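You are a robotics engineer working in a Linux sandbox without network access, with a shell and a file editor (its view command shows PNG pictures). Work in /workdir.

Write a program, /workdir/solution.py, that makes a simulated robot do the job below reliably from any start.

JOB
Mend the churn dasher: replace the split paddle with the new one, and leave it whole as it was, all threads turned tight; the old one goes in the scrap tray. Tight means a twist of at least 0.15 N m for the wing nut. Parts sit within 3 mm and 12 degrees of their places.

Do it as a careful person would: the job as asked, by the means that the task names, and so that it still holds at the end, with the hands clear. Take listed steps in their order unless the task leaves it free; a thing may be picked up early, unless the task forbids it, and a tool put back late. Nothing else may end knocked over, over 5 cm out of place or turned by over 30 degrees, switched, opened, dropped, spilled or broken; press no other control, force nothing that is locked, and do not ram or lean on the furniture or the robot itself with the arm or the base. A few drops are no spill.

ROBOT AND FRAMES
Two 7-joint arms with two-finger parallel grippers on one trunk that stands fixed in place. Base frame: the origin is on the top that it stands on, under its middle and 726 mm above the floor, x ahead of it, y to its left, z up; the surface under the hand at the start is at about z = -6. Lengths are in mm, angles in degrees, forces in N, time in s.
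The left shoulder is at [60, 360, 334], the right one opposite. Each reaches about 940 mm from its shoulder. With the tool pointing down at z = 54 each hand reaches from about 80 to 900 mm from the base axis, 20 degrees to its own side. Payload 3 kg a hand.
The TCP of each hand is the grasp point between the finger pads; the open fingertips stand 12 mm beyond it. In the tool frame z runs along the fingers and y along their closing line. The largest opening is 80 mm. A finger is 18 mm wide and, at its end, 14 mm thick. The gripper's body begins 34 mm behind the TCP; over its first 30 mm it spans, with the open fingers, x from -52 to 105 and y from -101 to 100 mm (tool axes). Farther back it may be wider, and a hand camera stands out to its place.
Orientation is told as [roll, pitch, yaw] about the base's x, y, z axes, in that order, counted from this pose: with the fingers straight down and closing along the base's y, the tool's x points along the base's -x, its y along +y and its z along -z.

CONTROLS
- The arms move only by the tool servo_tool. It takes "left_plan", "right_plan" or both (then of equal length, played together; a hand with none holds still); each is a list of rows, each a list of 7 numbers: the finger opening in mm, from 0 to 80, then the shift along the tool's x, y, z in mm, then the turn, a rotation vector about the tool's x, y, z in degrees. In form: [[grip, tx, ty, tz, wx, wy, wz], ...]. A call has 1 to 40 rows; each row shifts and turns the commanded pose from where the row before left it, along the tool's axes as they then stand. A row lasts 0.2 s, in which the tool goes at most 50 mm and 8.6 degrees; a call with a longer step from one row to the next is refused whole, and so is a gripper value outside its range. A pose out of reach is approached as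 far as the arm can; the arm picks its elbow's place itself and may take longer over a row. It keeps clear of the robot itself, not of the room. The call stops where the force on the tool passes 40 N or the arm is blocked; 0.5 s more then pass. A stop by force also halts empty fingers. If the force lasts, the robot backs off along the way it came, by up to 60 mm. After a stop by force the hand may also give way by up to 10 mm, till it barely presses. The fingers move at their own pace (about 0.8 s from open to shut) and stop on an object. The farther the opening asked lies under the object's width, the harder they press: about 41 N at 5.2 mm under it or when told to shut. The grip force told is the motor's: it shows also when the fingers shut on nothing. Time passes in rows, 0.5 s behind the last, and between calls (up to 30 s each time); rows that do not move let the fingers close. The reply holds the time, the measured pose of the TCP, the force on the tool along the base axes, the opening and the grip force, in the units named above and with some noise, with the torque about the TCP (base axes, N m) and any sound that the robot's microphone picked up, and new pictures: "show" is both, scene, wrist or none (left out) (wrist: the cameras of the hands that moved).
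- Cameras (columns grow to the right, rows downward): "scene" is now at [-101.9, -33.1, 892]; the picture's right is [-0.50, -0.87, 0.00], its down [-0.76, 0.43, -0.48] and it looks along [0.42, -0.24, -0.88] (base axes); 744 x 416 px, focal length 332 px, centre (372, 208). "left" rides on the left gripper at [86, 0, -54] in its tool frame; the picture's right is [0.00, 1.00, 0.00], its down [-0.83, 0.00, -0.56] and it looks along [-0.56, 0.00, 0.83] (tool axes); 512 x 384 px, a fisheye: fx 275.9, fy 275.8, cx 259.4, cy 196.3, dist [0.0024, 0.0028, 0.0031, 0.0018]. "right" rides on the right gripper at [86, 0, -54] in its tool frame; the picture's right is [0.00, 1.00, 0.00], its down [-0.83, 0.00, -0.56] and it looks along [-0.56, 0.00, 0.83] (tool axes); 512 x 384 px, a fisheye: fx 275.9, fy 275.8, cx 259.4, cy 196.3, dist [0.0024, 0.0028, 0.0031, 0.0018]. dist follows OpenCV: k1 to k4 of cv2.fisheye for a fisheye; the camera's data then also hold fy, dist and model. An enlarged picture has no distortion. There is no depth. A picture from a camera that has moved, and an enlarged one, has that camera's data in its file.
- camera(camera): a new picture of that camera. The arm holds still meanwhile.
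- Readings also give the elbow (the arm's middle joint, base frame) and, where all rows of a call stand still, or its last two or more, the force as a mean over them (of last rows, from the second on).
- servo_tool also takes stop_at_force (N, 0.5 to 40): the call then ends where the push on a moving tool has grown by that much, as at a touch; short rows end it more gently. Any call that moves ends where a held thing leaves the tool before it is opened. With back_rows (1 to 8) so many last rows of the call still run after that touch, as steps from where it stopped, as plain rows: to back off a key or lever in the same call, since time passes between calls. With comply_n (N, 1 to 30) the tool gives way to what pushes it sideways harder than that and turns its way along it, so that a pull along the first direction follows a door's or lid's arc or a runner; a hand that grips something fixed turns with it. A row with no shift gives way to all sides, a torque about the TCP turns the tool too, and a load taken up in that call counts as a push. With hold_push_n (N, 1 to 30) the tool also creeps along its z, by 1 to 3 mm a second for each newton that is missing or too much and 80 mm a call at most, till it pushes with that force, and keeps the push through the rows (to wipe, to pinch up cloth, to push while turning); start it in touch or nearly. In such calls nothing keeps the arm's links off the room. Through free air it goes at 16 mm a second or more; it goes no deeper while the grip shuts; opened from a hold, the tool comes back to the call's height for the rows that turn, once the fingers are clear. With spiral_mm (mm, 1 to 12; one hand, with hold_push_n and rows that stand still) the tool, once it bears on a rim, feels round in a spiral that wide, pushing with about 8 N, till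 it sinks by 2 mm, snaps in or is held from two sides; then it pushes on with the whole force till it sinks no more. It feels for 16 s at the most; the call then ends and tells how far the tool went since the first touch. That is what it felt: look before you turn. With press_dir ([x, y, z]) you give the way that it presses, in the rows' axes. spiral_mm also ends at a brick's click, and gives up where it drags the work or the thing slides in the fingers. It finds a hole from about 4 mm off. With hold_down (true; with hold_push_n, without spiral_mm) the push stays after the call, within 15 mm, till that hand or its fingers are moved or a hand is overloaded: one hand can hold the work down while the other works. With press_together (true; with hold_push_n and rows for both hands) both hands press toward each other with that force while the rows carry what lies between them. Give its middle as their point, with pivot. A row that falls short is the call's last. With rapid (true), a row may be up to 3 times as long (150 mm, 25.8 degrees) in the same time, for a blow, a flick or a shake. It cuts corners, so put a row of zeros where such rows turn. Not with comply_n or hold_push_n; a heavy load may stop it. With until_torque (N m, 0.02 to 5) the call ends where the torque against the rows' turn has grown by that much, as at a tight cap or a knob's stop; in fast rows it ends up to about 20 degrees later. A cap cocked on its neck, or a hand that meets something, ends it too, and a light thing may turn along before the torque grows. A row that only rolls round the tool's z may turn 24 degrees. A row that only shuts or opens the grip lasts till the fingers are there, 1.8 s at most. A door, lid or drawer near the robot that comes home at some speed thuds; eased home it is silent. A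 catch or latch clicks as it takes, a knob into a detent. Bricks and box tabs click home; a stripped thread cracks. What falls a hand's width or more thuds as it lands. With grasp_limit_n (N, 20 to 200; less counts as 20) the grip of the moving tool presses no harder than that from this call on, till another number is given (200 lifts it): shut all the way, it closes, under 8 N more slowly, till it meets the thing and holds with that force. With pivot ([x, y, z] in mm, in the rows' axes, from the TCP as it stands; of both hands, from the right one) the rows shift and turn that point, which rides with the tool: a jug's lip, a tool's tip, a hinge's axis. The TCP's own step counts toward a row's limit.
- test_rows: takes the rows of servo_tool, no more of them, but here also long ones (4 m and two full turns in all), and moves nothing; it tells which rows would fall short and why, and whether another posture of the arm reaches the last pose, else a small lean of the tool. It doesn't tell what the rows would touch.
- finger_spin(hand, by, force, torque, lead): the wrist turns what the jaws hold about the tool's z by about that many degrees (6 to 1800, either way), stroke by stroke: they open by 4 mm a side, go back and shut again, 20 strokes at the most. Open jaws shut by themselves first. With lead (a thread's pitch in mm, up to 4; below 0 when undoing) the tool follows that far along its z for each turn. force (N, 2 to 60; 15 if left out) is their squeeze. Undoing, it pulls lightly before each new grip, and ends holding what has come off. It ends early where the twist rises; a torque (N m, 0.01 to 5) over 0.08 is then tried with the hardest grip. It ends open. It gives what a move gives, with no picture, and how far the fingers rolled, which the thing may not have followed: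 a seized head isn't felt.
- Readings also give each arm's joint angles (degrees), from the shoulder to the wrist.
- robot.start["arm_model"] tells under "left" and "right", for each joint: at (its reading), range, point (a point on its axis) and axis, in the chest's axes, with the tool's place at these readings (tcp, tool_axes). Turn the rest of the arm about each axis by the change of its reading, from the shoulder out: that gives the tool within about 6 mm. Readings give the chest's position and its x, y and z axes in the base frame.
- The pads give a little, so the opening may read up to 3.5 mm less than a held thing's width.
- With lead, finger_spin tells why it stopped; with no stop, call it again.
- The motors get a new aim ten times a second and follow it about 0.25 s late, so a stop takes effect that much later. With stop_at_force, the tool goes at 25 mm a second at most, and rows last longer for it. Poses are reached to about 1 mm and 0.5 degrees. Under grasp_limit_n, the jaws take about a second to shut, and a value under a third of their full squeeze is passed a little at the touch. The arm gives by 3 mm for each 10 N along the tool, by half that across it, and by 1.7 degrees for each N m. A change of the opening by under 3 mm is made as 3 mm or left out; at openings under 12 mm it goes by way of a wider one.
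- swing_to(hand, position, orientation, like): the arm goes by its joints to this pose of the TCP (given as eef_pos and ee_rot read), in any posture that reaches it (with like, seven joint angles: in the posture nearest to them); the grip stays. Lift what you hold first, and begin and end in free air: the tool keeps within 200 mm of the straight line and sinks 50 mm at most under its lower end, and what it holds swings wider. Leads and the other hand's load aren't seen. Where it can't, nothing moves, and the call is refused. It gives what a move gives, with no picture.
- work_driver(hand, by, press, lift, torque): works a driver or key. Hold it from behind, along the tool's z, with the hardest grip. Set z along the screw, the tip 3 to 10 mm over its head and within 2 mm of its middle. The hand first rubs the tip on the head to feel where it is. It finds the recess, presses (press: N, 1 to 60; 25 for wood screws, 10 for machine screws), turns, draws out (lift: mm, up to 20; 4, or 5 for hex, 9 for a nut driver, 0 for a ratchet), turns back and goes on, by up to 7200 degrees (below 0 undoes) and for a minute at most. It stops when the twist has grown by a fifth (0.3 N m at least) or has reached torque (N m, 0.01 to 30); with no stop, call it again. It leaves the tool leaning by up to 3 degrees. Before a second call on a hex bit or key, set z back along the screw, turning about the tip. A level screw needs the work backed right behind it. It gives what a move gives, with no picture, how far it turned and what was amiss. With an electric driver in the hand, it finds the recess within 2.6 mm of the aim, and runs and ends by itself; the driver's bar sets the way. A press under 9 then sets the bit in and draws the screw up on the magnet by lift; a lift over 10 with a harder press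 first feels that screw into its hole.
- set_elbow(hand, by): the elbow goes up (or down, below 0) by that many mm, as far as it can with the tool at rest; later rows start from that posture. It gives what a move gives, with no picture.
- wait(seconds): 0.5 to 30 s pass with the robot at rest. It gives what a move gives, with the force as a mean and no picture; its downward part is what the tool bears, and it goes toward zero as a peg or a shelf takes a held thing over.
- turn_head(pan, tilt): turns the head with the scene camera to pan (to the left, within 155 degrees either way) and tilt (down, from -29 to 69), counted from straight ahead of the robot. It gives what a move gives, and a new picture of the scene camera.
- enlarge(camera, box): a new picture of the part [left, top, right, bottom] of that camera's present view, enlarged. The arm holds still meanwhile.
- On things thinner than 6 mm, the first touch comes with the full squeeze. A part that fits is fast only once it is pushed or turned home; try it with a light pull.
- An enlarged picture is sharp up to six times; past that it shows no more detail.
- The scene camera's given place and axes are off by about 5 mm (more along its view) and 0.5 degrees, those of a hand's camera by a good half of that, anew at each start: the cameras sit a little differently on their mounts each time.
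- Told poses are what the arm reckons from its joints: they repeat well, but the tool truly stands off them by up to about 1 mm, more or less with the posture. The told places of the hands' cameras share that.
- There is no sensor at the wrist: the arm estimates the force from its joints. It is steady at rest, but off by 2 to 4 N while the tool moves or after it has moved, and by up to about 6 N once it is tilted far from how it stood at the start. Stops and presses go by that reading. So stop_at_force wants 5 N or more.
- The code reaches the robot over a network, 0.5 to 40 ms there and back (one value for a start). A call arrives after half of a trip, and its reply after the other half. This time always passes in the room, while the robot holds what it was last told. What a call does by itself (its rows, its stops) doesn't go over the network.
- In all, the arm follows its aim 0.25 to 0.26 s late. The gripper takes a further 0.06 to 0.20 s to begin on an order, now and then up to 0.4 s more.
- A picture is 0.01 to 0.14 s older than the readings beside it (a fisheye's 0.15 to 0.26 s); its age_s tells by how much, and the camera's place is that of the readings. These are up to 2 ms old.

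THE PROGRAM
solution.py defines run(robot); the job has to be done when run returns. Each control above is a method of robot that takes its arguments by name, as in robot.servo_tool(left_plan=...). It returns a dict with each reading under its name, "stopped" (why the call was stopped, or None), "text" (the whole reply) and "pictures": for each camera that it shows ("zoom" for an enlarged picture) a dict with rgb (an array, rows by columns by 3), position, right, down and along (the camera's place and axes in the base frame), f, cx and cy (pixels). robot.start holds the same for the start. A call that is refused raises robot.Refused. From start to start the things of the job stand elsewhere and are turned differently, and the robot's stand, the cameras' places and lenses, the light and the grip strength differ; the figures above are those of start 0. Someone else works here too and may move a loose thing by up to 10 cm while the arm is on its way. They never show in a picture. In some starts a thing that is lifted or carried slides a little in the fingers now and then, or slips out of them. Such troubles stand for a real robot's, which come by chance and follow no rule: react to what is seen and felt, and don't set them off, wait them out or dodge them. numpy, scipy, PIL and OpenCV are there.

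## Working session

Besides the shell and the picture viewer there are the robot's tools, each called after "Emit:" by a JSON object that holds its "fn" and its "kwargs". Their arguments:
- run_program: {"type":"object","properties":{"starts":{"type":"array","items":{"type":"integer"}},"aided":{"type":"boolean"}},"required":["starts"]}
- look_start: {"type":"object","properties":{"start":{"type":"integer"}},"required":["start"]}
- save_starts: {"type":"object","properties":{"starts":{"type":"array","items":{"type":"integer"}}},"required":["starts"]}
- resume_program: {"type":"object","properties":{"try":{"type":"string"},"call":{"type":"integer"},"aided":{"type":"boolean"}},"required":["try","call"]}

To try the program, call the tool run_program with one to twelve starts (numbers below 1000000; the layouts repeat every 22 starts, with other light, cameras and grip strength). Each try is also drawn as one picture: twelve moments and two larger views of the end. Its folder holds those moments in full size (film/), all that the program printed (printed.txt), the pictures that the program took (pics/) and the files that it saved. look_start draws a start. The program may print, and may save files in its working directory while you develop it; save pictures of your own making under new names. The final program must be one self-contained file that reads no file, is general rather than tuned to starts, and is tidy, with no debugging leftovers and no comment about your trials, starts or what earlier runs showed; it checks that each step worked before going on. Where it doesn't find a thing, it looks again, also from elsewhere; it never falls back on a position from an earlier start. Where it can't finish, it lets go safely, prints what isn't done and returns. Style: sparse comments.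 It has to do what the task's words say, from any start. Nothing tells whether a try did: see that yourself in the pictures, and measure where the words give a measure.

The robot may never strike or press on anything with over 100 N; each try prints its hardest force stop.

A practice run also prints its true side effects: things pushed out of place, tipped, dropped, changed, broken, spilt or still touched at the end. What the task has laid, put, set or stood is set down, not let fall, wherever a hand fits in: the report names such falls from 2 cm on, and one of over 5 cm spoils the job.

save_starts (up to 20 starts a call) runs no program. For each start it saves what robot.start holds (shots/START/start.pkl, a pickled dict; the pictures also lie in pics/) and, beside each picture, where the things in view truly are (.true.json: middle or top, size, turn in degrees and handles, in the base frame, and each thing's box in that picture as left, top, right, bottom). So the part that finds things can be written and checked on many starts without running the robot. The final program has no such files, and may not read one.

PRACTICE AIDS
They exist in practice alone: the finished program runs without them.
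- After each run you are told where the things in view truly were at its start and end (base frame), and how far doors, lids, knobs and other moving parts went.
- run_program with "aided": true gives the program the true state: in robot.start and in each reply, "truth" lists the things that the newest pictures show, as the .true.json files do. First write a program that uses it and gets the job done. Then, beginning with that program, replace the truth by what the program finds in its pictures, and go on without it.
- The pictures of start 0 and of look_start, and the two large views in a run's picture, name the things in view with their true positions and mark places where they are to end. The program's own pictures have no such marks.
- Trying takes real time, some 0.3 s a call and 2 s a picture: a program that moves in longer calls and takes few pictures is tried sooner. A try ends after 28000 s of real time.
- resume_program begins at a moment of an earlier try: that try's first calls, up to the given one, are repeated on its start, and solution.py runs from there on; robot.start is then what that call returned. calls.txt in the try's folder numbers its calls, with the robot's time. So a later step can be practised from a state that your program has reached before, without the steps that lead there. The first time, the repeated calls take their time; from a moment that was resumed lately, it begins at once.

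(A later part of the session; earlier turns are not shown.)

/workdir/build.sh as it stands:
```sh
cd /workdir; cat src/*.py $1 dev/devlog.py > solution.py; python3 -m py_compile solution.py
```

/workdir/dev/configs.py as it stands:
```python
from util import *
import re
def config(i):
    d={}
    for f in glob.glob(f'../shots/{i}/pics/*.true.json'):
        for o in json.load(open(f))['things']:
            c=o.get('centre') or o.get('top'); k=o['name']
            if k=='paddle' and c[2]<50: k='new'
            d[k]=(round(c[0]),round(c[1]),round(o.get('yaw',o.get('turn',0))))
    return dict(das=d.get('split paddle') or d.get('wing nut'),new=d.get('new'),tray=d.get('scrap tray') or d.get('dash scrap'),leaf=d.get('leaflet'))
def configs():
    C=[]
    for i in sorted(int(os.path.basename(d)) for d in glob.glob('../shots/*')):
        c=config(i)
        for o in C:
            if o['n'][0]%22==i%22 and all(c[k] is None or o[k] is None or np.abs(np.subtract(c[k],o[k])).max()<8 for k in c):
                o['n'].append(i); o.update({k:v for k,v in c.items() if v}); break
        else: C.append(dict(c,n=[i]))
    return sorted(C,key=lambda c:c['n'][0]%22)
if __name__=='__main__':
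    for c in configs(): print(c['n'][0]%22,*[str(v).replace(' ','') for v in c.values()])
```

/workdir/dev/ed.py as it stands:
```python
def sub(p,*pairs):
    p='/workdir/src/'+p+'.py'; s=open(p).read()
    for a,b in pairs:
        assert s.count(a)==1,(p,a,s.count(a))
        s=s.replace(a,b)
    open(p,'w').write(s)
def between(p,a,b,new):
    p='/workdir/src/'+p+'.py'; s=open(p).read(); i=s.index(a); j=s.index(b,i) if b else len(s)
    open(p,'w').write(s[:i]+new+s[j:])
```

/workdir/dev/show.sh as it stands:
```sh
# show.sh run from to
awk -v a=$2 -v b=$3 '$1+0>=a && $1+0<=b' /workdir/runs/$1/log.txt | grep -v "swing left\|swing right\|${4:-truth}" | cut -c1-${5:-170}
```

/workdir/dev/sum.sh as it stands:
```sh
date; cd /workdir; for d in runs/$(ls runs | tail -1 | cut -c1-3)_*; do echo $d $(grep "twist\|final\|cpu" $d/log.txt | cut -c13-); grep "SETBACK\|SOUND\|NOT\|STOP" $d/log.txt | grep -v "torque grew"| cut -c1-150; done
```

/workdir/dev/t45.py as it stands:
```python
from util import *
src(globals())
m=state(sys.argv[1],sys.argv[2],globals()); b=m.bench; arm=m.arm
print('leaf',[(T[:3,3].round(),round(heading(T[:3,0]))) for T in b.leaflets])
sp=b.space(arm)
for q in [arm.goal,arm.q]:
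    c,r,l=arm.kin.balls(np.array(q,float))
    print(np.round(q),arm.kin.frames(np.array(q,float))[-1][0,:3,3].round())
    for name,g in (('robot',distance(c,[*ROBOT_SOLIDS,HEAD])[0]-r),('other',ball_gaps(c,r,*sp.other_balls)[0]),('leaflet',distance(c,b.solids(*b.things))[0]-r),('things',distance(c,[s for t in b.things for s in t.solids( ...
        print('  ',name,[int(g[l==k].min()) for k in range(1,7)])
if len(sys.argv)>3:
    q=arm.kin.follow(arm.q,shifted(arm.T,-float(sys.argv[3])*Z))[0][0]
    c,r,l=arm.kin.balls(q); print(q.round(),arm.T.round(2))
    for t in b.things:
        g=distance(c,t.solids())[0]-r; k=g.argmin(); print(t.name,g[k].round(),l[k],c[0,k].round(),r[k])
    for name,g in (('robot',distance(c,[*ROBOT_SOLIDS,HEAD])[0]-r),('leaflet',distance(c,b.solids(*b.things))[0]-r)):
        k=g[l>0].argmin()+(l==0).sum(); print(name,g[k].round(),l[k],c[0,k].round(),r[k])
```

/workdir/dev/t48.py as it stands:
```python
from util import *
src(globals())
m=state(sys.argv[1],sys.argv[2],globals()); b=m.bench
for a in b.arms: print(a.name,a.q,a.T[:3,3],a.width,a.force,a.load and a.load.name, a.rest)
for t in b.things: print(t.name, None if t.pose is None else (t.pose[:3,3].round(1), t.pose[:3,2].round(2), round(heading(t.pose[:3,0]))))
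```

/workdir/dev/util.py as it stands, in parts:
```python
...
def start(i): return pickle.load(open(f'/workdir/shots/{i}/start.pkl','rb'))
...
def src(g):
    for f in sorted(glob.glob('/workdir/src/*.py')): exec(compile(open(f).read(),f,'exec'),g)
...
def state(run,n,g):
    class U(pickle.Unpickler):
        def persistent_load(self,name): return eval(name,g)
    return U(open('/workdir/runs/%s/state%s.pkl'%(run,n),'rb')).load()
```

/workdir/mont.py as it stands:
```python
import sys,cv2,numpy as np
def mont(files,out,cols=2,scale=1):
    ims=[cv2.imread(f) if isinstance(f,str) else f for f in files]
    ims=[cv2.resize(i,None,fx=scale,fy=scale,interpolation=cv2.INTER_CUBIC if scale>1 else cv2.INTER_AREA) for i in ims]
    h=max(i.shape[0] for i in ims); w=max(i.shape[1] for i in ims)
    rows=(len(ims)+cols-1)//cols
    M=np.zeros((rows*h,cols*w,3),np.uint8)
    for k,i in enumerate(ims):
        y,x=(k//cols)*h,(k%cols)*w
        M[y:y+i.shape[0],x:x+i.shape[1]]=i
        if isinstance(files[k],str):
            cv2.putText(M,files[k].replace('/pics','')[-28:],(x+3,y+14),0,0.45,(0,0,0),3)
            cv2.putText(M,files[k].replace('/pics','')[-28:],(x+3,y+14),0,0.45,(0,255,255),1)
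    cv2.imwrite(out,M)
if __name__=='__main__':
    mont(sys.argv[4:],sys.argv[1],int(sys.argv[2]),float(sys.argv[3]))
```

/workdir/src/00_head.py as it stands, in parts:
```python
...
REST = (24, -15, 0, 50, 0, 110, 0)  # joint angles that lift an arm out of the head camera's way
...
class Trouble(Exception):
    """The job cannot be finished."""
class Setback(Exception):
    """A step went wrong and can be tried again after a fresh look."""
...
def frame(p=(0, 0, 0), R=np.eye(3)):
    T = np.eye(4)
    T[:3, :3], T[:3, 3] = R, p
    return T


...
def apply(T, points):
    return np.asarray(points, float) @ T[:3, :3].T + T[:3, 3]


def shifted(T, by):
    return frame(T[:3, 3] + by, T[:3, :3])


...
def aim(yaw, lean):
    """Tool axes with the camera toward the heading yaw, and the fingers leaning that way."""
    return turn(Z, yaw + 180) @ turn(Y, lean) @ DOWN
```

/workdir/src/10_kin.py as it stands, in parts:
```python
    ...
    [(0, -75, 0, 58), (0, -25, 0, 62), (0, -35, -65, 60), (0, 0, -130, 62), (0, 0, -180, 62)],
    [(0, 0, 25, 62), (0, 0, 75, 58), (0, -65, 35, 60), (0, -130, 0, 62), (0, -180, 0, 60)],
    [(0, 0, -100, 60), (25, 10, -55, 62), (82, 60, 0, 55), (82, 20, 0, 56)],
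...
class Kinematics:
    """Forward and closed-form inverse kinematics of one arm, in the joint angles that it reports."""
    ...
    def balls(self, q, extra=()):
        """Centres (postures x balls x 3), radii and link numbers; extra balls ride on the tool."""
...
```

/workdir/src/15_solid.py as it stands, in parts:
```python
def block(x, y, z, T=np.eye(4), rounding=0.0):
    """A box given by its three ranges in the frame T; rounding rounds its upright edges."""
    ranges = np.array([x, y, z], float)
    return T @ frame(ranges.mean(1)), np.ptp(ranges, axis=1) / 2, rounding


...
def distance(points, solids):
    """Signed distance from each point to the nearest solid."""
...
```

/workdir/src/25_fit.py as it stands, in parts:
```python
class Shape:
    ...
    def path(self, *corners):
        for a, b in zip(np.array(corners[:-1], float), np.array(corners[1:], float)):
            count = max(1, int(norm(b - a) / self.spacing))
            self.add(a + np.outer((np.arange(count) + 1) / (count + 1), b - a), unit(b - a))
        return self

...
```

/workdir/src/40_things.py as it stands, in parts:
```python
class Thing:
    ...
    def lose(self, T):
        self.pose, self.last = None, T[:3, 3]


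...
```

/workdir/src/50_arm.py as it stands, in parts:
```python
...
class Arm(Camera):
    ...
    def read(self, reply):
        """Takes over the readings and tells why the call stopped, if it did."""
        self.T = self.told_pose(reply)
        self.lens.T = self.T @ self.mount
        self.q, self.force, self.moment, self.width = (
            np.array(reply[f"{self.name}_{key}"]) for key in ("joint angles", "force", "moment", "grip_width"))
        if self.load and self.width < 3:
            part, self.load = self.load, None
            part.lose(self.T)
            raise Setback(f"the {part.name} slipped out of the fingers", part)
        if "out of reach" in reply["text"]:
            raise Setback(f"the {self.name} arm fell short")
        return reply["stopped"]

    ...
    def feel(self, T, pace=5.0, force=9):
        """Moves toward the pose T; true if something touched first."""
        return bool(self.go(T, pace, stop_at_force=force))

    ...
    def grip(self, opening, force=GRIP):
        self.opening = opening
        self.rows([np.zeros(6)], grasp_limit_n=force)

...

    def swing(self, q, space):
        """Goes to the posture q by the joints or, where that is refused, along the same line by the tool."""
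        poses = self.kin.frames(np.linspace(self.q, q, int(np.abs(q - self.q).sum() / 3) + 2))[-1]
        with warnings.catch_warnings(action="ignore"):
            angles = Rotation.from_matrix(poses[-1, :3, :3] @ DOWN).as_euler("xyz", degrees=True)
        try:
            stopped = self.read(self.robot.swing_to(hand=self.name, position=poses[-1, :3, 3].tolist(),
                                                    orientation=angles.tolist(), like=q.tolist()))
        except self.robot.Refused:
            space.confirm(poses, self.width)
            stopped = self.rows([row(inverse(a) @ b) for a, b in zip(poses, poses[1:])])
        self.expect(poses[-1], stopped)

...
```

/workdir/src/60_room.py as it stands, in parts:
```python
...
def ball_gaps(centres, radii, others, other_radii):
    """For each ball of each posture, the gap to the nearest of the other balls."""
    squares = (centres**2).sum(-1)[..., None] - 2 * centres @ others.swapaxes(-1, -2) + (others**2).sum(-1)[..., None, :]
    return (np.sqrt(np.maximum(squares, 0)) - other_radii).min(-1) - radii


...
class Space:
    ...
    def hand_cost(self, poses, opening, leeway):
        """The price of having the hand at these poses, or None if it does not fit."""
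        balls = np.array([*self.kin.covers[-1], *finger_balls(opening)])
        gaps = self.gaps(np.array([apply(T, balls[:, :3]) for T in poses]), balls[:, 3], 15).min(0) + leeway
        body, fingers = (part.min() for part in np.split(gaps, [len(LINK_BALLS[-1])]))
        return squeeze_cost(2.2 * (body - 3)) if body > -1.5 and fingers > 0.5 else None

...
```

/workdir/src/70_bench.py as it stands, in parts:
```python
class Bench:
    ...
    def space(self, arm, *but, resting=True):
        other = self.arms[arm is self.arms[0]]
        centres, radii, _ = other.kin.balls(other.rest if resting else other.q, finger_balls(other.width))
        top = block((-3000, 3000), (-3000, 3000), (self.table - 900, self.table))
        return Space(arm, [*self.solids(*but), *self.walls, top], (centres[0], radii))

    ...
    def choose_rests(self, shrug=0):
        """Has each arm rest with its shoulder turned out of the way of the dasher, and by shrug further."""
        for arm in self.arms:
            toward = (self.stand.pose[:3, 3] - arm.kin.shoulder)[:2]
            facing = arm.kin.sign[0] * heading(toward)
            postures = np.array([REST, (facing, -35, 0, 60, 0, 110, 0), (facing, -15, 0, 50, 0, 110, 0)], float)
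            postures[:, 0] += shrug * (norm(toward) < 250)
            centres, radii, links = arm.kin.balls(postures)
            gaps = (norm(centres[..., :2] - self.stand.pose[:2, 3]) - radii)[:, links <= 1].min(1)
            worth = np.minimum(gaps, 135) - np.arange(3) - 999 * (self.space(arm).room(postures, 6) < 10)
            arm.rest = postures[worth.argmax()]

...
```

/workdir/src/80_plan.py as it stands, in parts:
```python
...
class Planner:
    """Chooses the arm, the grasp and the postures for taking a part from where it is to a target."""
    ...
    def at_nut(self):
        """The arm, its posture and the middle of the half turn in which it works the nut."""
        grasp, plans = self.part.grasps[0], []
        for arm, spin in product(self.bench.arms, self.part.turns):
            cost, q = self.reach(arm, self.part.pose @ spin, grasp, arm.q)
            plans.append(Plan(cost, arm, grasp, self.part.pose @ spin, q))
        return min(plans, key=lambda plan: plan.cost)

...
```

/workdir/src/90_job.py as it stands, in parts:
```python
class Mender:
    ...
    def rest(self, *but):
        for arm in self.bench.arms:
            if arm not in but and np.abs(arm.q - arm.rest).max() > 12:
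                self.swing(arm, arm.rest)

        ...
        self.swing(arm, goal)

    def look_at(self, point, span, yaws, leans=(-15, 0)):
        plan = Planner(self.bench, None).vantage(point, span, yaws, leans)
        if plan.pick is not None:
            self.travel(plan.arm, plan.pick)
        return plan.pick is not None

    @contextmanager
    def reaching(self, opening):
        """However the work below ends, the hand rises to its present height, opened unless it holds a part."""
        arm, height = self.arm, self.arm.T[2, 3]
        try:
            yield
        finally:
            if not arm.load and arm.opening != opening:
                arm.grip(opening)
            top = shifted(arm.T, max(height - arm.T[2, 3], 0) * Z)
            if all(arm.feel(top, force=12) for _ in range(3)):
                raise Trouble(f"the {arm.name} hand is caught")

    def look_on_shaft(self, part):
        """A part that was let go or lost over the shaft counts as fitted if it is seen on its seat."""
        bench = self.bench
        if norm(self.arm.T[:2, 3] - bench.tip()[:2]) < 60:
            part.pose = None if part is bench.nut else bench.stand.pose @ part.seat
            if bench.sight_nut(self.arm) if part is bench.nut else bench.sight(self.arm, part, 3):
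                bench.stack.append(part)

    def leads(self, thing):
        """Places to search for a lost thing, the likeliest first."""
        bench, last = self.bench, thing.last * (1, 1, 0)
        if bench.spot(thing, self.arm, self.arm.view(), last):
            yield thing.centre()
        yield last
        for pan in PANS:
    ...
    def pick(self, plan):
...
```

```bash
cd /workdir; python3 - <<'EOF'
import sys; sys.path.insert(0,'dev'); from ed import *
sub('10_kin',("(0, -65, 35, 60)","(0, -68, 43, 60)"))
sub('60_room',("balls[:, 3], 15)","balls[:, 3], 13)"))
sub('50_arm',("if self.load and self.width < 3:",'if self.load and (self.width < 3 or "left the tool" in reply["text"]):'))
sub('70_bench',("""        top = block((-3000, 3000), (-3000, 3000), (self.table - 900, self.table))
""","""        feet = [apply(part.pose, part.shape.points)[:, 2].min() for part in but if part and part.pose is not None]
        top = block((-3000, 3000), (-3000, 3000), (-900, max(min([self.table, *feet]), self.table - 4)))
"""),
("""            postures = np.array([REST, (facing, -35, 0, 60, 0, 110, 0), (facing, -15, 0, 50, 0, 110, 0)], float)
""","""            postures = np.array([REST] + [(facing, -back, 0, back + 30, 0, 110, 0) for back in (60, 35, 15)], float)
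"""),("np.arange(3) - 999","np.arange(4) - 999"))
sub('80_plan',("""                return plan
        raise Setback(f"no hand""","""                return plan
        if part.pose is not None and part not in bench.stack:
            part.lose(part.pose)
        raise Setback(f"no hand"""))
between('90_job',"    @contextmanager","    def look_on_shaft",'''    @contextmanager
    def reaching(self, opening):
        """However the work below ends, the hand rises to its present height, opened unless it holds a part."""
        height = self.arm.T[2, 3]
        try:
            yield
            self.rise(height, opening)
        except Setback:
            self.rise(height, opening)
            raise

    def rise(self, height, opening):
        arm = self.arm
        if not arm.load and arm.opening != opening:
            arm.grip(opening)
        top = shifted(arm.T, max(height - arm.T[2, 3], 0) * Z)
        if all(arm.feel(top, force=12) for _ in range(3)):
            raise Trouble(f"the {arm.name} hand is caught")

''')
EOF
sed -n 95,125p src/90_job.py; cat dev/ed.py; cd dev;  export OMP_NUM_THREADS=1 OPENBLAS_NUM_THREADS=1; (V=1 timeout 560 python3 sim2.py 140 8 21 4 > /tmp/s1.txt 2>&1 &  V=1 timeout 560 python3 sim2.py 6 2 122 14 > /tmp/s2.txt 2>&1; wait); cat /tmp/s1.txt /tmp/s2.txt | sed 's/ ([^)]*)//g; s/np.float64//g'
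```

```text
        if not arm.calibrated and not arm.load:
            arm.calibrate()
        self.swing(arm, goal)

    def look_at(self, point, span, yaws, leans=(-15, 0)):
        plan = Planner(self.bench, None).vantage(point, span, yaws, leans)
        if plan.pick is not None:
            self.travel(plan.arm, plan.pick)
        return plan.pick is not None

    @contextmanager
    def reaching(self, opening):
        """However the work below ends, the hand rises to its present height, opened unless it holds a part."""
        height = self.arm.T[2, 3]
        try:
            yield
            self.rise(height, opening)
        except Setback:
            self.rise(height, opening)
            raise

    def rise(self, height, opening):
        arm = self.arm
        if not arm.load and arm.opening != opening:
            arm.grip(opening)
        top = shifted(arm.T, max(height - arm.T[2, 3], 0) * Z)
        if all(arm.feel(top, force=12) for _ in range(3)):
            raise Trouble(f"the {arm.name} hand is caught")

    def look_on_shaft(self, part):
        """A part that was let go or lost over the shaft counts as fitted if it is seen on its seat."""
def sub(p,*pairs):
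    p='/workdir/src/'+p+'.py'; s=open(p).read()
    for a,b in pairs:
        assert s.count(a)==1,(p,a,s.count(a))
        s=s.replace(a,b)
    open(p,'w').write(s)
def between(p,a,b,new):
    p='/workdir/src/'+p+'.py'; s=open(p).read(); i=s.index(a); j=s.index(b,i) if b else len(s)
    open(p,'w').write(s[:i]+new+s[j:])
{-30: inf, -25: inf, -20: (14.5), -15: inf, -10: inf, -5: inf, 0: inf, 5: inf, 10: inf, 15: inf, 20: (14.5), 25: (18.5), 30: (20.1)}
140 64s [3, 24] | wing  r0 17 | brass r45 6 | upper l45 8 | space l45 8 | split r0 29 | new p r0 23 | space r45 6 | upper l45 7 | brass l45 6 | wing  r0 18
{-30: (13.8), -25: (13.6), -20: (13.5), -15: (13.3), -10: (13.1), -5: (13.0), 0: (12.8), 5: (13.0), 10: (13.1), 15: (13.3), 20: (13.5), 25: (13.6), 30: (13.8)}
8 25s [84, 24] | wing  l0 17 | brass l45 5 | upper l40 7 | space l45 8 | split l40 8 | split r0 6 | new p l40 6 | space l45 6 | upper l40 5 | brass l45 4 | wing  l0 14
{-30: (4.5), -25: (4.2), -20: (3.9), -15: (3.8), -10: (3.6), -5: (3.4), 0: (3.3), 5: (3.4), 10: (3.6), 15: (3.8), 20: (4.0), 25: (4.3), 30: (4.8)}
21 19s [24, 87] | wing  l0 7 | brass l45 6 | upper l40 6 | space l45 8 | split r25 14 | new p r40 11 | space r45 5 | upper l40 5 | brass l45 4 | wing  l0 4
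{-30: (8.9), -25: (8.7), -20: (8.6), -15: (8.4), -10: (8.2), -5: (8.1), 0: (7.9), 5: (8.1), 10: (8.2), 15: (8.4), 20: (8.6), 25: (8.7), 30: (8.9)}
4 21s [24, 68] | wing  l0 13 | brass l45 7 | upper l45 7 | space l45 7 | split l45 8 | new p l25 7 | space l45 4 | upper l40 4 | brass l45 5 | wing  l0 10
{-30: inf, -25: inf, -20: inf, -15: inf, -10: inf, -5: inf, 0: inf, 5: inf, 10: inf, 15: inf, 20: inf, 25: inf, 30: inf}
6 45s [85, 24] | wing  l0 23 | brass l45 8 | upper r25 10 | space r45 9 | split l25 8 | new p l25 12 | space r45 8 | upper r25 6 | brass r45 6 | wing  l0 20
{-30: (10.5), -25: (10.4), -20: (10.2), -15: (10.0), -10: (9.9), -5: (9.7), 0: (9.5), 5: (9.7), 10: (9.9), 15: (10.0), 20: (10.2), 25: (10.4), 30: (10.5)}
2 31s [83, 24] | wing  r0 14 | brass r45 6 | upper r40 7 | space r45 7 | split l25 9 | split r45 8 | new p l45 8 | space r45 7 | upper r40 5 | brass r45 4 | wing  r0 11
{-30: (4.3), -25: (4.0), -20: (3.7), -15: (3.5), -10: (3.2), -5: (3.0), 0: (2.9), 5: (3.1), 10: (3.5), 15: (4.2), 20: (9.3), 25: inf, 30: inf}
122 41s [24, 24] | wing  r0 5 | brass r45 5 | upper r25 5 | space r45 6 | split r0 19 | new p r0 16 | space r45 6 | upper r25 4 | brass r45 3 | wing  r0 4
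{-30: (4.8), -25: (4.6), -20: (4.4), -15: (4.3), -10: (4.1), -5: (3.9), 0: (3.8), 5: (3.9), 10: (4.1), 15: (4.3), 20: (4.4), 25: (4.6), 30: (4.8)}
14 24s [24, 66] | wing  l0 8 | brass l45 6 | upper l40 8 | space l45 7 | split r25 8 | new p r0 9 | space l45 6 | upper l25 5 | brass l45 4 | wing  l0 6
```

```bash
cd /workdir/dev; cat > t50.py <<'EOF'
from util import *
src(globals())
m=state(sys.argv[1],sys.argv[2],globals()); b=m.bench
for a in b.arms: a.kin=Kinematics(start(0),a.name); a.load=None; a.shunned=[]
b.nut.pose=b.stand.pose@b.nut.seat
print([(T[:3,3].round(),h.round()) for T,h,_ in b.walls])
for shrug in eval(sys.argv[3]):
    b.choose_rests(shrug); p=Planner(b,b.nut).at_nut()
    print(shrug,[a.rest[:2].round() for a in b.arms],round(p.cost,1),p.arm.name,None if p.pick is None else p.pick.round())
    for arm in b.arms:
        sp=b.space(arm,b.nut); balls=arm.kin.covers[-1]
        G=[]
        for yaw in range(0,360,15):
            c=np.array([apply(frame(apply(b.nut.pose,z*Z),aim(yaw,0)),balls[:,:3]) for z in (14,39)])
            G.append((int((distance(c,sp.solids)-balls[:,3]).min()),int(ball_gaps(c,balls[:,3],*sp.other_balls).min())))
        if len(sys.argv)>4: print(' ',arm.name,G)
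EOF
python3 t50.py 052_start140 31 "(-20,15,20,25)"; python3 t50.py 052_start6 396 "(0,)" v; python3 t48.py 052_start6 396; sh show.sh 052_start6 600 660
```

```text
[(array([1885.,    0.,  600.]), array([1115., 3000., 1400.]))]
-20 [array([  4., -15.]), array([ 24., -15.])] 12.2 right [ 55.  73.  64.  40. -59.  87. -61.]
15 [array([ -1., -60.]), array([ 24., -15.])] inf left None
20 [array([  4., -60.]), array([ 24., -15.])] 12.2 right [ 55.  73.  64.  40. -59.  87. -61.]
25 [array([  9., -60.]), array([ 24., -15.])] 16.0 right [ 55.  73.  64.  40. -59.  87. -61.]
[(array([1216., 1259.,  600.]), array([1250., 3000., 1400.]))]
0 [array([ 85., -15.]), array([ 24., -15.])] 14.1 left [ -9. -93.  78. 137.  83. 100. -41.]
  left [(35, 52), (35, 68), (35, 82), (28, 98), (29, 98), (35, 98), (35, 98), (35, 97), (35, 79), (24, 65), (24, 55), (35, 54), (35, 60), (35, 72), (35, 84), (28, 66), (29, 55), (35, 53), (35, 60), (35, 75), (35, 74), (35, 58), (35, 46), (35, 43)]
  right [(35, 291), (35, 292), (35, 300), (28, 314), (29, 303), (35, 291), (35, 287), (35, 288), (35, 297), (24, 312), (24, 308), (35, 298), (35, 292), (35, 294), (35, 302), (28, 315), (29, 331), (35, 343), (35, 341), (35, 341), (35, 339), (35, 322), (35, 308), (35, 296)]
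left [ -2.5 -64.8  75.9 113.8  65.2  86.3 -25.8] [ -44.5 -199.3  340.1] 14.4 [ 0.7 -1.4  0.3] wing nut [ 85.28599168 -15.           0.          50.           0.         110.           0.        ]
right [ 24.6 -15.3  -0.4  50.4  -0.1 109.8   0.2] [ 371.4 -221.3  903.5] 31.9 [-0.1 -2.8 -0.9] None [ 24. -15.   0.  50.   0. 110.   0.]
dasher (array([ 97.2, -97. ,  -5.5]), array([0., 0., 1.]), -45)
scrap tray (array([ 442.2, -382.6,   -6.3]), array([0., 0., 1.]), -28)
split paddle (array([ 442.3, -383.3,   -2.2]), array([-0.,  0.,  1.]), 153)
new paddle (array([ 97. , -96.9,  73.9]), array([0., 0., 1.]), -45)
spacer (array([ 96.3, -96.7, 110.7]), array([0., 0., 1.]), -45)
upper paddle (array([ 97. , -96.8, 124.2]), array([0., 0., 1.]), 49)
brass collar (array([ 97. , -97.1, 159.7]), array([0., 0., 1.]), -45)
wing nut None
 614.8 #394 REFUSED swing_to it found no way there; nothing moved
 624.7 #396 SETBACK the left arm fell short
 624.7 #396 plan wing nut 13.71 left [ 0.  0. 14.] -1.0 [ 97.19 -96.99 168.04]
 632.0 #402 shaft 0.65 [ 97.17 -97.38  -4.74] -45.7 3
 632.0 #402 tip 0.71 [-0.2   0.02 -0.06]
 633.2 #404 near/far 0.59 0.56
 633.2 #404 held wing nut 0.59 [ 0.19  0.13 -0.14] [ 0.22 -0.46  2.91]
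 634.8 #406 hover [-0.07 -0.64  4.95]
 635.5 #407 hover [0.03 0.46 2.65]
 636.3 #408 hover [-0.07 -0.64  2.65]
 638.4 #409 entered 3.85 [0.03 0.46 5.15] [ 0.6 -0.9  1.3]
 643.6 #410 wound [-1.7  5.7 -0.1] [0.04 0.06 0.11]
 644.6 #411 pull 0.1 [  0.2   1.5 -10. ]
 649.7 #416 shaft 0.55 [ 96.89 -97.16  -5.51] -45.67 3
 649.7 #416 tip 0.32 [-2.05 -0.96  1.65]
 649.7 #416 nut 0.73 [ -0.11   0.26 178.97] 45.97
 649.7 #417 REFUSED swing_to it found no way there; nothing moved
 649.7 #417 SETBACK the left arm has no room to go on from here
 656.2 #420 shaft 0.68 [ 97.06 -97.4   -5.62] -45.71 3
 656.2 #420 tip 0.0 [0. 0. 0.]
 656.2 #420 nut 0.72 [ -0.13   0.19 178.87] 46.36
 659.9 #423 at nut 5.37 [ 0.34  0.2  -0.05]
```

```bash
cd /workdir; python3 - <<'EOF'
import sys; sys.path.insert(0,'dev'); from ed import *
sub('70_bench',("postures[:, 0] += shrug","postures[1:, 0] += shrug"))
sub('50_arm',("""            part, self.load = self.load, None
            part.lose(self.T)
            raise Setback(f"the {part.name} slipped out of the fingers", part)
""","""            self.lose("slipped out of the fingers")
"""),("""    def swing(self, q, space):""","""    def lose(self, how):
        part, self.load = self.load, None
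        part.lose(self.T)
        raise Setback(f"the {part.name} {how}", part)

    def swing(self, q, space):"""))
between('90_job',"    @contextmanager","    def look_on_shaft",'''    @contextmanager
    def reaching(self, opening):
        """However the work below ends, the hand rises to its present height, opened unless it holds a part."""
        height = self.arm.T[2, 3]
        try:
            yield
        finally:
            self.rise(height, opening)

    def rise(self, height, opening):
        arm = self.arm
        if not arm.load and arm.opening != opening:
            arm.grip(opening)
        top = shifted(arm.T, max(height - arm.T[2, 3], 0) * Z)
        try:
            if all(arm.feel(top, force=12) for _ in range(3)):
                if arm.load:
                    arm.lose("is stuck")
                raise Trouble(f"the {arm.name} hand is caught")
        except Setback as setback:
            if setback.dropped:
                self.rise(height, opening)
            raise

''')
EOF
sh build.sh
```

```text
(no output)
```

Emit:
{"fn": "run_program", "kwargs": {"starts": [140,162,107,21,122,129,136,164], "aided": true}}

```text
start 140: the program ran to its end; ended at 1547 s after 886 calls; force stops 10, the hardest at 218 N; side effects: none; picture: runs/057_start140/film.png
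truly, at the start (base frame, mm): paddle middle [363.0, 231.0, 15.0], turned -111.0 degrees; spacer middle [242.0, 414.0, 120.0], turned -88.0 degrees; paddle middle [242.0, 414.0, 145.0], turned 2.0 degrees; brass collar middle [242.0, 414.0, 167.0], turned -88.0 degrees; wing nut middle [242.0, 414.0, 181.0], turned -88.0 degrees; split paddle middle [242.0, 414.0, 95.0], turned -88.0 degrees; dash scrap top [216.0, -168.0, 1.0], turned -76.0 degrees; leaflet middle [560.0, 235.0, 130.0], turned -75.0 degrees
truly, at the end (base frame, mm): 
Trying again: the right arm has no room to go on from here.
Trying again: the right arm has no room to go on from here.
Trying again: the right arm has no room to go on from here.
Trying again: the new paddle did not go down to its seat.
Trying again: the new paddle did not go down to its seat.
Trying again: the new paddle did not go down to its seat.
Trying again: the new paddle did not go down to its seat.
Trying again: the new paddle did not go down to its seat.
Trying again: the new paddle did not go down to its seat.
Trying again: the right arm was stopped on its way.
Trying again: the right arm was stopped on its way.
Trying again: the new paddle did not go down to its seat.
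Trying again: the new paddle did not go down to its seat.
Trying again: the new paddle did not go down to its seat.
Trying again: the new paddle did not go down to its seat.
Trying again: the right arm was stopped on its way.
Trying again: the right arm was stopped on its way.
Trying again: the new paddle did not go down to its seat.
Trying again: the new paddle did not go down to its seat.
Trying again: the new paddle did not go down to its seat.
Trying again: the new paddle did not go down to its seat.
Trying again: the new paddle slipped out of the fingers.
Stopped: the new paddle is nowhere to be seen. Not done: fit the new paddle, fit the spacer, fit the upper paddle, fit the brass collar, fit the wing nut, tighten the wing nut, check the dasher.

start 162: the program ran to its end; ended at 1202 s after 697 calls; force stops 0; side effects: none; picture: runs/057_start162/film.png
truly, at the start (base frame, mm): paddle middle [363.0, 231.0, 16.0], turned -111.0 degrees; spacer middle [242.0, 414.0, 121.0], turned -88.0 degrees; paddle middle [242.0, 414.0, 146.0], turned 2.0 degrees; brass collar middle [242.0, 414.0, 168.0], turned -88.0 degrees; wing nut middle [242.0, 414.0, 182.0], turned -88.0 degrees; split paddle middle [242.0, 414.0, 96.0], turned -88.0 degrees; dash scrap top [216.0, -168.0, 2.0], turned -76.0 degrees; leaflet middle [560.0, 235.0, 131.0], turned -75.0 degrees
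truly, at the end (base frame, mm): spacer middle [242.0, 414.0, 121.0], turned -95.0 degrees; paddle middle [243.0, 414.0, 96.0], turned -88.0 degrees; brass collar middle [350.0, 60.0, 2.0], turned -79.0 degrees; wing nut middle [215.0, 141.0, 8.0], turned 46.0 degrees; split paddle middle [211.0, -151.0, 20.0], turned -75.0 degrees; dash scrap top [216.0, -168.0, 2.0], turned -76.0 degrees
 its seat.
Trying again: the new paddle did not go down to its seat.
Trying again: the new paddle did not go down to its seat.
Trying again: the upper paddle is not where it was.
  results = [sum_labels(input * grids[dir].astype(float), labels, index) / normalizer
  results = [sum_labels(input * grids[dir].astype(float), labels, index) / normalizer
  results = [sum_labels(input * grids[dir].astype(float), labels, index) / normalizer
  results = [sum_labels(input * grids[dir].astype(float), labels, index) / normalizer
  results = [sum_labels(input * grids[dir].astype(float), labels, index) / normalizer
  results = [sum_labels(input * grids[dir].astype(float), labels, index) / normalizer
  results = [sum_labels(input * grids[dir].astype(float), labels, index) / normalizer
  results = [sum_labels(input * grids[dir].astype(float), labels, index) / normalizer
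Stopped: the upper paddle is nowhere to be seen. Not done: fit the upper paddle, fit the brass collar, fit the wing nut, tighten the wing nut, check the dasher.

start 107: the program ran to its end; ended at 760 s after 483 calls; force stops 0; side effects: none; picture: runs/057_start107/film.png
truly, at the start (base frame, mm): paddle middle [89.0, 19.0, 17.0], turned 107.0 degrees; spacer middle [271.0, 268.0, 122.0], turned -93.0 degrees; paddle middle [271.0, 268.0, 147.0], turned -3.0 degrees; brass collar middle [271.0, 268.0, 169.0], turned -93.0 degrees; wing nut middle [271.0, 268.0, 183.0], turned -93.0 degrees; split paddle middle [271.0, 268.0, 97.0], turned -93.0 degrees; dash scrap top [264.0, -321.0, 3.0], turned -128.0 degrees; leaflet middle [602.0, 129.0, 132.0], turned -96.0 degrees
truly, at the end (base frame, mm): paddle middle [271.0, 268.0, 97.0], turned -94.0 degrees; spacer middle [271.0, 268.0, 122.0], turned -156.0 degrees; paddle middle [271.0, 268.0, 147.0], turned -4.0 degrees; brass collar middle [271.0, 268.0, 169.0], turned -108.0 degrees; wing nut middle [271.0, 268.0, 183.0], turned -15.0 degrees; split paddle middle [276.0, -306.0, 21.0], turned 54.0 degrees; dash scrap top [264.0, -321.0, 3.0], turned -128.0 degrees
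Trying again: the wing nut did not catch the thread.
The dasher is mended and the split paddle is in the scrap tray.

start 21: the program ran to its end; ended at 682 s after 466 calls; force stops 0; side effects: none; picture: runs/057_start21/film.png
truly, at the start (base frame, mm): paddle middle [107.0, 36.0, 14.0], turned -8.0 degrees; spacer middle [70.0, -153.0, 119.0], turned 88.0 degrees; paddle middle [70.0, -153.0, 144.0], turned 178.0 degrees; brass collar middle [70.0, -153.0, 166.0], turned 88.0 degrees; wing nut middle [70.0, -153.0, 180.0], turned 88.0 degrees; split paddle middle [70.0, -153.0, 94.0], turned 88.0 degrees; dash scrap top [216.0, 279.0, 0.0], turned 85.0 degrees
truly, at the end (base frame, mm): paddle middle [70.0, -153.0, 94.0], turned 86.0 degrees; spacer middle [71.0, -153.0, 119.0], turned 79.0 degrees; paddle middle [70.0, -153.0, 144.0], turned 175.0 degrees; brass collar middle [70.0, -154.0, 166.0], turned 79.0 degrees; wing nut middle [70.0, -153.0, 180.0], turned -132.0 degrees; split paddle middle [214.0, 260.0, 18.0], turned -93.0 degrees; dash scrap top [216.0, 279.0, 0.0], turned 85.0 degrees
The dasher is mended and the split paddle is in the scrap tray.

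start 122: the program ran to its end; ended at 863 s after 579 calls; force stops 0; side effects: none; picture: runs/057_start122/film.png
truly, at the start (base frame, mm): paddle middle [346.0, 255.0, 9.0], turned 98.0 degrees; spacer middle [235.0, 298.0, 114.0], turned -96.0 degrees; paddle middle [235.0, 298.0, 139.0], turned -6.0 degrees; brass collar middle [235.0, 298.0, 161.0], turned -96.0 degrees; wing nut middle [235.0, 298.0, 175.0], turned -96.0 degrees; split paddle middle [235.0, 298.0, 89.0], turned -96.0 degrees; dash scrap top [183.0, -99.0, -5.0], turned -82.0 degrees; leaflet middle [625.0, 139.0, 124.0], turned -99.0 degrees
truly, at the end (base frame, mm): paddle middle [235.0, 297.0, 89.0], turned 84.0 degrees; spacer middle [236.0, 298.0, 114.0], turned -158.0 degrees; paddle middle [235.0, 297.0, 139.0], turned -2.0 degrees; brass collar middle [236.0, 298.0, 161.0], turned -151.0 degrees; wing nut middle [235.0, 298.0, 175.0], turned -146.0 degrees; split paddle middle [183.0, -99.0, 13.0], turned 99.0 degrees; dash scrap top [183.0, -99.0, -5.0], turned -82.0 degrees
Trying again: the wing nut missed the shaft.
Trying again: the wing nut did not catch the thread.
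Trying again: the wing nut did not catch the thread.
Trying again: the wing nut did not catch the thread.
Trying again: the wing nut did not catch the thread.
The dasher is mended and the split paddle is in the scrap tray.

start 129: the program ran to its end; ended at 752 s after 516 calls; force stops 0; side effects: none; picture: runs/057_start129/film.png
truly, at the start (base frame, mm): paddle middle [89.0, 19.0, 15.0], turned 107.0 degrees; spacer middle [271.0, 268.0, 120.0], turned -93.0 degrees; paddle middle [271.0, 268.0, 145.0], turned -3.0 degrees; brass collar middle [271.0, 268.0, 167.0], turned -93.0 degrees; wing nut middle [271.0, 268.0, 181.0], turned -93.0 degrees; split paddle middle [271.0, 268.0, 95.0], turned -93.0 degrees; dash scrap top [264.0, -321.0, 1.0], turned -128.0 degrees; leaflet middle [602.0, 128.0, 130.0], turned -96.0 degrees
truly, at the end (base frame, mm): paddle middle [271.0, 268.0, 95.0], turned -94.0 degrees; spacer middle [271.0, 268.0, 120.0], turned -87.0 degrees; paddle middle [271.0, 268.0, 145.0], turned -4.0 degrees; brass collar middle [271.0, 267.0, 167.0], turned -109.0 degrees; wing nut middle [271.0, 268.0, 181.0], turned 24.0 degrees; split paddle middle [275.0, -305.0, 19.0], turned 55.0 degrees; dash scrap top [264.0, -321.0, 1.0], turned -128.0 degrees
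Trying again: the split paddle slipped out of the fingers.
Trying again: the brass collar slipped out of the fingers.
The dasher is mended and the split paddle is in the scrap tray.

start 136: the program ran to its end; ended at 629 s after 435 calls; force stops 0; side effects: none; picture: runs/057_start136/film.png
truly, at the start (base frame, mm): paddle middle [431.0, 257.0, 10.0], turned 119.0 degrees; spacer middle [424.0, 407.0, 114.0], turned -128.0 degrees; paddle middle [424.0, 407.0, 139.0], turned -38.0 degrees; brass collar middle [424.0, 407.0, 161.0], turned -128.0 degrees; wing nut middle [424.0, 407.0, 175.0], turned -128.0 degrees; split paddle middle [424.0, 407.0, 89.0], turned -128.0 degrees; dash scrap top [306.0, 147.0, -4.0], turned -100.0 degrees; leaflet middle [580.0, 82.0, 124.0], turned -114.0 degrees
truly, at the end (base frame, mm): paddle middle [424.0, 407.0, 90.0], turned -128.0 degrees; spacer middle [424.0, 407.0, 115.0], turned -128.0 degrees; paddle middle [424.0, 407.0, 139.0], turned -35.0 degrees; brass collar middle [424.0, 407.0, 161.0], turned -97.0 degrees; wing nut middle [424.0, 407.0, 175.0], turned 75.0 degrees; split paddle middle [302.0, 129.0, 14.0], turned 79.0 degrees; dash scrap top [306.0, 147.0, -4.0], turned -100.0 degrees
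The dasher is mended and the split paddle is in the scrap tray.

start 164: the program ran to its end; ended at 652 s after 445 calls; force stops 0; side effects: none; picture: runs/057_start164/film.png
truly, at the start (base frame, mm): paddle middle [447.0, 255.0, 14.0], turned 113.0 degrees; spacer middle [388.0, 403.0, 119.0], turned -133.0 degrees; paddle middle [388.0, 403.0, 144.0], turned -43.0 degrees; brass collar middle [388.0, 403.0, 166.0], turned -133.0 degrees; wing nut middle [388.0, 403.0, 180.0], turned -133.0 degrees; split paddle middle [388.0, 403.0, 94.0], turned -133.0 degrees; dash scrap top [208.0, 182.0, 0.0], turned -112.0 degrees; leaflet middle [523.0, -9.0, 129.0], turned -122.0 degrees
truly, at the end (base frame, mm): paddle middle [389.0, 403.0, 94.0], turned -133.0 degrees; spacer middle [388.0, 403.0, 119.0], turned -142.0 degrees; paddle middle [388.0, 403.0, 144.0], turned -39.0 degrees; brass collar middle [388.0, 402.0, 166.0], turned -125.0 degrees; wing nut middle [388.0, 403.0, 180.0], turned 164.0 degrees; split paddle middle [202.0, 166.0, 18.0], turned 65.0 degrees; dash scrap top [208.0, 182.0, 0.0], turned -112.0 degrees
The dasher is mended and the split paddle is in the scrap tray.
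```

```bash
cd /workdir; sh dev/sum.sh | uniq -f2 -c | cut -c1-150
```

```text
      1 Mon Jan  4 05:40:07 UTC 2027
      1 runs/057_start107 twist 0.3 0.32 final rise -0.46 cpu 57.81
      1  596.1 #390 SETBACK the wing nut did not catch the thread
      1 runs/057_start122 twist 0.46 0.53 final rise -2.39 cpu 73.6
      1  571.8 #381 SETBACK the wing nut missed the shaft
      4  591.3 #396 SETBACK the wing nut did not catch the thread
      1 runs/057_start129 twist 0.36 0.51 final rise 1.33 cpu 58.6
      1  313.0 #198 STOP servo_tool stopped in row 18 (right hand): the held thing left the tool; the commanded pose is now the measured one
      1  316.2 #200 SETBACK the split paddle slipped out of the fingers
      1  538.4 #361 STOP servo_tool stopped in row 13 (right hand): the held thing left the tool; the commanded pose is now the measured one
      1  540.4 #363 SETBACK the brass collar slipped out of the fingers
      1 runs/057_start136 twist 0.62 0.66 final rise -0.18 cpu 46.49
      1 runs/057_start140 cpu 372.58
      3  354.5 #208 SETBACK the right arm has no room to go on from here
      6  557.9 #294 SETBACK the new paddle did not go down to its seat
      1  834.5 #447 STOP swing_to stopped (right hand): the force on the tool passed its limit at 202 N (the readings are from after the stop); the co
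      1  834.5 #447 SETBACK the right arm was stopped on its way
      1  840.7 #448 STOP swing_to stopped (right hand): the force on the tool passed its limit at 54 N (the readings are from after the stop); the com
      1  840.7 #448 SETBACK the right arm was stopped on its way
      4  902.3 #485 SETBACK the new paddle did not go down to its seat
      1 1068.4 #577 STOP swing_to stopped (right hand): the force on the tool passed its limit at 218 N (the readings are from after the stop); the co
      1 1068.4 #577 SETBACK the right arm was stopped on its way
      1 1074.3 #578 STOP swing_to stopped (right hand): the force on the tool passed its limit at 59 N (the readings are from after the stop); the com
      1 1074.3 #578 SETBACK the right arm was stopped on its way
      4 1140.3 #615 SETBACK the new paddle did not go down to its seat
      1 1301.5 #709 STOP swing_to stopped (right hand): the force on the tool passed its limit at 55 N (the readings are from after the stop); the com
      1 1301.5 #709 SOUND heard: thud
      1 1301.5 #709 SETBACK the new paddle slipped out of the fingers
      1 1437.4 #801 STOP swing_to stopped (right hand): the force on the tool passed its limit at 92 N (the readings are from after the stop); the com
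      1 1491.7 #845 STOP swing_to stopped (right hand): the force on the tool passed its limit at 50 N (the readings are from after the stop); the com
      2 1492.8 #846 STOP swing_to stopped (right hand): the force on the tool passed its limit at 48 N (the readings are from after the stop); the com
      1 1542.2 #884 STOP swing_to stopped (right hand): the force on the tool passed its limit at 77 N (the readings are from after the stop); the com
      1 runs/057_start162 cpu 303.68
      1  334.2 #194 SETBACK the right arm has no room to go on from here
      1  446.9 #243 SETBACK the new paddle is not where it was
      2  505.9 #285 SETBACK the new paddle did not go down to its seat
      1  588.4 #319 STOP swing_to stopped (right hand): the held thing left the tool; the commanded pose is now the measured one
      1  588.4 #319 SETBACK the new paddle slipped out of the fingers
      3  751.9 #413 SETBACK the new paddle did not go down to its seat
      1  942.5 #528 SETBACK the upper paddle is not where it was
      1 runs/057_start164 twist 0.56 0.48 final rise 1.06 cpu 48.33
      1 runs/057_start21 twist 0.4 0.45 final rise -0.73 cpu 43.18
```

```bash
cd /workdir; awk '$1+0>=500 && $1+0<=600' runs/057_start140/log.txt | grep -v "truth\|near/far\|hover" | cut -c1-170; echo ...; awk '$1+0>=790 && $1+0<=850' runs/057_start140/log.txt | grep -v "truth\|near/far\|hover" | cut -c1-170; cd dev; python3 t48.py 057_start140 447;  python3 t45.py 057_start140 447; python3 t45.py 057_start140 577
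```

```text
 502.5 #269 swing right [  32.21   10.68   17.17  112.53  -18.68   52.32 -174.99] 0.49 1.28 [  32.7   10.5   16.7  112.7  -18.6   52.2 -175.2]
 504.0 #270 swing right [   7.78    5.07    8.07  113.8    -8.44   69.93 -183.36] 5.07 6.43 [  12.7    4.9    3.   113.8   -8.1   69.9 -183.8]
 505.7 #271 swing right [ -27.2     4.43   -9.36   91.24  -28.84   83.83 -184.84] 0.64 2.18 [ -26.7    4.4  -10.    91.1  -28.8   83.9 -184.9]
 508.2 #272 swing right [ -62.18    3.79  -26.78   68.68  -49.24   97.73 -186.32] 11.22 13.44 [ -51.9    4.3  -38.    68.5  -48.    97.4 -186.9]
 510.9 #273 swing right [ -97.16    3.15  -44.21   46.12  -69.64  111.63 -187.8 ] 8.79 8.46 [ -90.7    4.2  -53.    45.5  -67.5  111.1 -188.5]
 510.9 #274 REFUSED swing_to it found no way there; nothing moved
 520.8 #276 swing right [-137.13    0.57  -62.42   20.42  -92.98  125.74 -191.92] 38.52 84.39 [-124.5  -12.1  -34.8   34.1 -131.5  136.  -189.1]
 522.9 #277 swing right [-151.     -8.86  -35.48   19.   -105.47  131.17 -202.  ] 3.2 4.19 [-147.8   -9.1  -35.9   19.  -108.5  131.6 -202.4]
 522.9 #278 REFUSED swing_to it found no way there; nothing moved
 534.4 #280 swing right [-148.19  -38.68  -69.05   43.01  -85.41  109.33 -187.5 ] 29.39 51.45 [-139.1  -49.2  -47.4   43.6 -114.8  119.4 -188.9]
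 536.1 #281 swing right [-142.46  -58.89  -72.34   54.99  -91.66  105.04 -182.05] 1.76 4.12 [-142.8  -58.   -73.7   55.   -89.9  104.2 -181.8]
 537.7 #282 swing right [-145.37  -68.5  -102.61   67.01  -65.35   87.48 -173.  ] 0.95 3.29 [-145.4  -67.8 -103.5   67.4  -64.4   86.8 -173. ]
 538.7 #284 shaft 0.59 [242.35 413.35  -2.87] -89.71 2
 538.7 #284 tip 0.91 [ 0.03  0.01 -0.01]
 539.8 #286 held new paddle 0.83 [-0.73 -0.   -0.07] [-0.   -0.44 -0.  ]
 545.5 #291 entered 7.18 [ 0.14  0.08 95.32] [-1.4  0.   1.2]
 552.3 #293 lowered False [-0.06 -0.52 -0.88] [-0.9 -0.1  2.7]
 557.9 #294 SETBACK the new paddle did not go down to its seat
 557.9 #294 plan new paddle 14.68 right [-36.94   0.    42.35] -1.0 [242.38 413.35  77.13]
 562.6 #295 swing right [-144.93  -69.84 -101.01   65.84  -67.02   89.14 -173.  ] 1.22 3.18 [-144.7  -69.1 -102.2   65.9  -65.8   88.6 -173.2]
 563.7 #297 shaft 0.55 [242.44 413.59  -2.87] -87.67 2
 563.7 #297 tip 0.87 [ 0.04  0.01 -0.01]
 564.8 #299 held new paddle 0.82 [ 0.36 -0.01 -0.1 ] [-0.   -0.05 -0.  ]
 570.6 #304 entered 6.31 [ 0.53  0.15 96.19] [-0.6 -0.1  0.3]
 577.5 #306 lowered False [ 0.03  0.05 -1.01] [0.9 1.2 2. ]
 583.0 #307 SETBACK the new paddle did not go down to its seat
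 583.0 #307 plan new paddle 7.38 right [-37.26   0.01  42.49] -1.0 [369.41 -72.53  -2.88]
 591.3 #308 swing right [-145.93  -51.3   -64.06   38.9   -61.63   73.53 -170.09] 1.33 3.09 [-145.8  -50.8  -65.3   38.5  -60.3   73.4 -170.5]
 592.8 #309 swing right [-134.94  -35.84  -37.37   38.26  -65.18   60.52 -168.69] 0.76 2.99 [-134.6  -35.4  -37.9   37.5  -64.7   60.8 -169. ]
 595.3 #310 swing right [ -97.48  -32.52  -35.58   64.52  -83.97   49.51 -167.03] 0.17 1.15 [ -97.4  -32.6  -35.6   64.5  -83.8   49.6 -167.1]
 597.3 #311 swing right [ -53.19  -39.89  -47.42   81.4   -83.74   53.71 -169.82] 1.41 5.14 [ -54.6  -39.2  -47.6   81.6  -82.5   52.4 -169.8]
 599.2 #312 swing right [  -8.91  -47.26  -59.25   98.27  -83.51   57.91 -172.62] 4.01 19.94 [ -12.1  -43.7  -60.    98.7  -79.5   54.3 -173. ]
...
 791.8 #423 swing right [ -54.21   61.65   82.89  145.51  -78.35   63.53 -185.  ] 2.25 12.33 [ -54.    59.4   82.5  145.7  -77.1   61.5 -185.6]
 792.8 #425 held new paddle 0.92 [-0.17  0.13 -0.88] [0.  1.1 0. ]
 798.9 #428 lowered True [ 0.83  0.36 -0.67] [0.1 0.  2.4]
 804.4 #432 sight new paddle 0.96 [-0.15  0.26 -0.07] 0.03
 804.4 #432 plan new paddle 25.36 right [-38.   0.  42.] -1.0 [242.63 413.54  77.1 ]
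 813.7 #433 swing right [ -54.53   63.78   83.15  145.37  -79.63   64.93 -185.  ] 2.53 13.53 [ -54.3   61.3   82.7  145.6  -78.4   62.4 -185.3]
 815.5 #436 sight new paddle 0.96 [0.14 0.39 1.02] -0.02
 817.6 #439 sight new paddle 0.95 [-0.14 -0.57 -0.89] 0.02
 822.7 #443 gripped 7.3 [-0.06 -0.64 -0.08]
 831.5 #445 swing right [ -65.41   46.11   79.41  134.27  -49.59   44.81 -197.14] 0.39 2.44 [ -65.6   46.5   79.5  134.3  -49.9   45.  -196.9]
 833.3 #446 swing right [ -75.52   37.15   42.47  112.01  -57.53   59.76 -195.09] 0.77 2.74 [ -75.    36.7   41.7  112.2  -56.8   59.1 -195.6]
 834.5 #447 STOP swing_to stopped (right hand): the force on the tool passed its limit at 202 N (the readings are from after the stop); the commanded pose is now the meas
 834.5 #447 SETBACK the right arm was stopped on its way
 834.5 #447 plan new paddle 19.35 right [-38.   0.  42.] -1.0 [242.63 413.54  77.1 ]
 840.7 #448 STOP swing_to stopped (right hand): the force on the tool passed its limit at 54 N (the readings are from after the stop); the commanded pose is now the measu
 840.7 #448 SETBACK the right arm was stopped on its way
 840.7 #448 plan new paddle 4.32 right [-38.   0.  42.] -1.0 [423.41 -72.53  -2.9 ]
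 844.1 #449 swing right [ -59.37   37.29   54.02  126.23  -61.46   52.79 -145.7 ] 1.92 9.33 [ -57.7   35.8   52.1  126.5  -60.1   51.2 -146.4]
 846.1 #450 swing right [-42.84  40.68  76.65 144.75 -63.61  45.08 -97.  ] 1.28 7.09 [-42.6  39.4  76.3 145.  -62.7  44.1 -97.4]
 847.1 #452 held new paddle 0.78 [ 0.5  -0.59  0.1 ] [ 0.    0.79 -0.  ]
left [  3.6 -60.    0.1  90.   -0.2 110.   -0.1] [148.2 354.2 834.9] 48.2 [-0.3  2.9 -1.2] None [  3.71385152 -60.           0.          90.           0.         110.           0.        ]
right [ -77.    33.7   32.4  108.3  -58.1   59.7 -194.9] [ 418.6 -863.   133.2] 7.3 [1.3 3.9 1.6] new paddle [ 24. -15.   0.  50.   0. 110.   0.]
dasher (array([242.6, 413.5,  -2.9]), array([0., 0., 1.]), -88)
scrap tray (array([ 216.4, -168.4,   -3.7]), array([0., 0., 1.]), -76)
split paddle (array([ 212.2, -149.3,    0.7]), array([-0., -0.,  1.]), -77)
new paddle None
spacer (array([179.9,  35.2,  -3.3]), array([-0., -0.,  1.]), -88)
upper paddle (array([315.7,  62.6,  -3.4]), array([-0.,  0.,  1.]), -43)
brass collar (array([126.4, 143.4,  -3.1]), array([0., 0., 1.]), -88)
wing nut (array([233.2, 144.2,  -3.7]), array([ 0., -0.,  1.]), 48)
leaf [(array([550., 236.,  -3.]), -75)]
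[-145.  -69. -103.   67.  -65.   88. -173.] [264. 356. 244.]
   robot [125, 212, 233, 249, 252, 127]
   other [454, 355, 304, 74, 114, 40]
   leaflet [476, 401, 320, 313, 276, 167]
   things [281, 319, 293, 254, 210, 107]
   table [275, 356, 326, 397, 386, 276]
[ -77.   34.   32.  108.  -58.   60. -195.] [ 419. -863.  133.]
   robot [125, 306, 362, 316, 387, 370]
   other [517, 665, 791, 886, 1013, 1034]
   leaflet [536, 725, 789, 693, 769, 743]
   things [260, 477, 562, 507, 589, 543]
   table [275, 456, 486, 256, 250, 134]
leaf [(array([550., 236.,  -3.]), -75)]
[-145.  -69. -103.   67.  -65.   88. -173.] [264. 356. 244.]
   robot [125, 212, 233, 249, 252, 127]
   other [453, 355, 303, 74, 114, 40]
   leaflet [476, 402, 320, 313, 276, 167]
   things [281, 319, 293, 254, 210, 107]
   table [275, 356, 326, 397, 386, 276]
[ -75.   36.   38.  110.  -77.   82. -180.] [ 394. -849.  146.]
   robot [125, 301, 353, 287, 372, 344]
   other [514, 670, 793, 867, 980, 1011]
   leaflet [535, 722, 766, 643, 692, 711]
   things [259, 474, 554, 461, 543, 507]
   table [275, 451, 473, 230, 208, 106]
```

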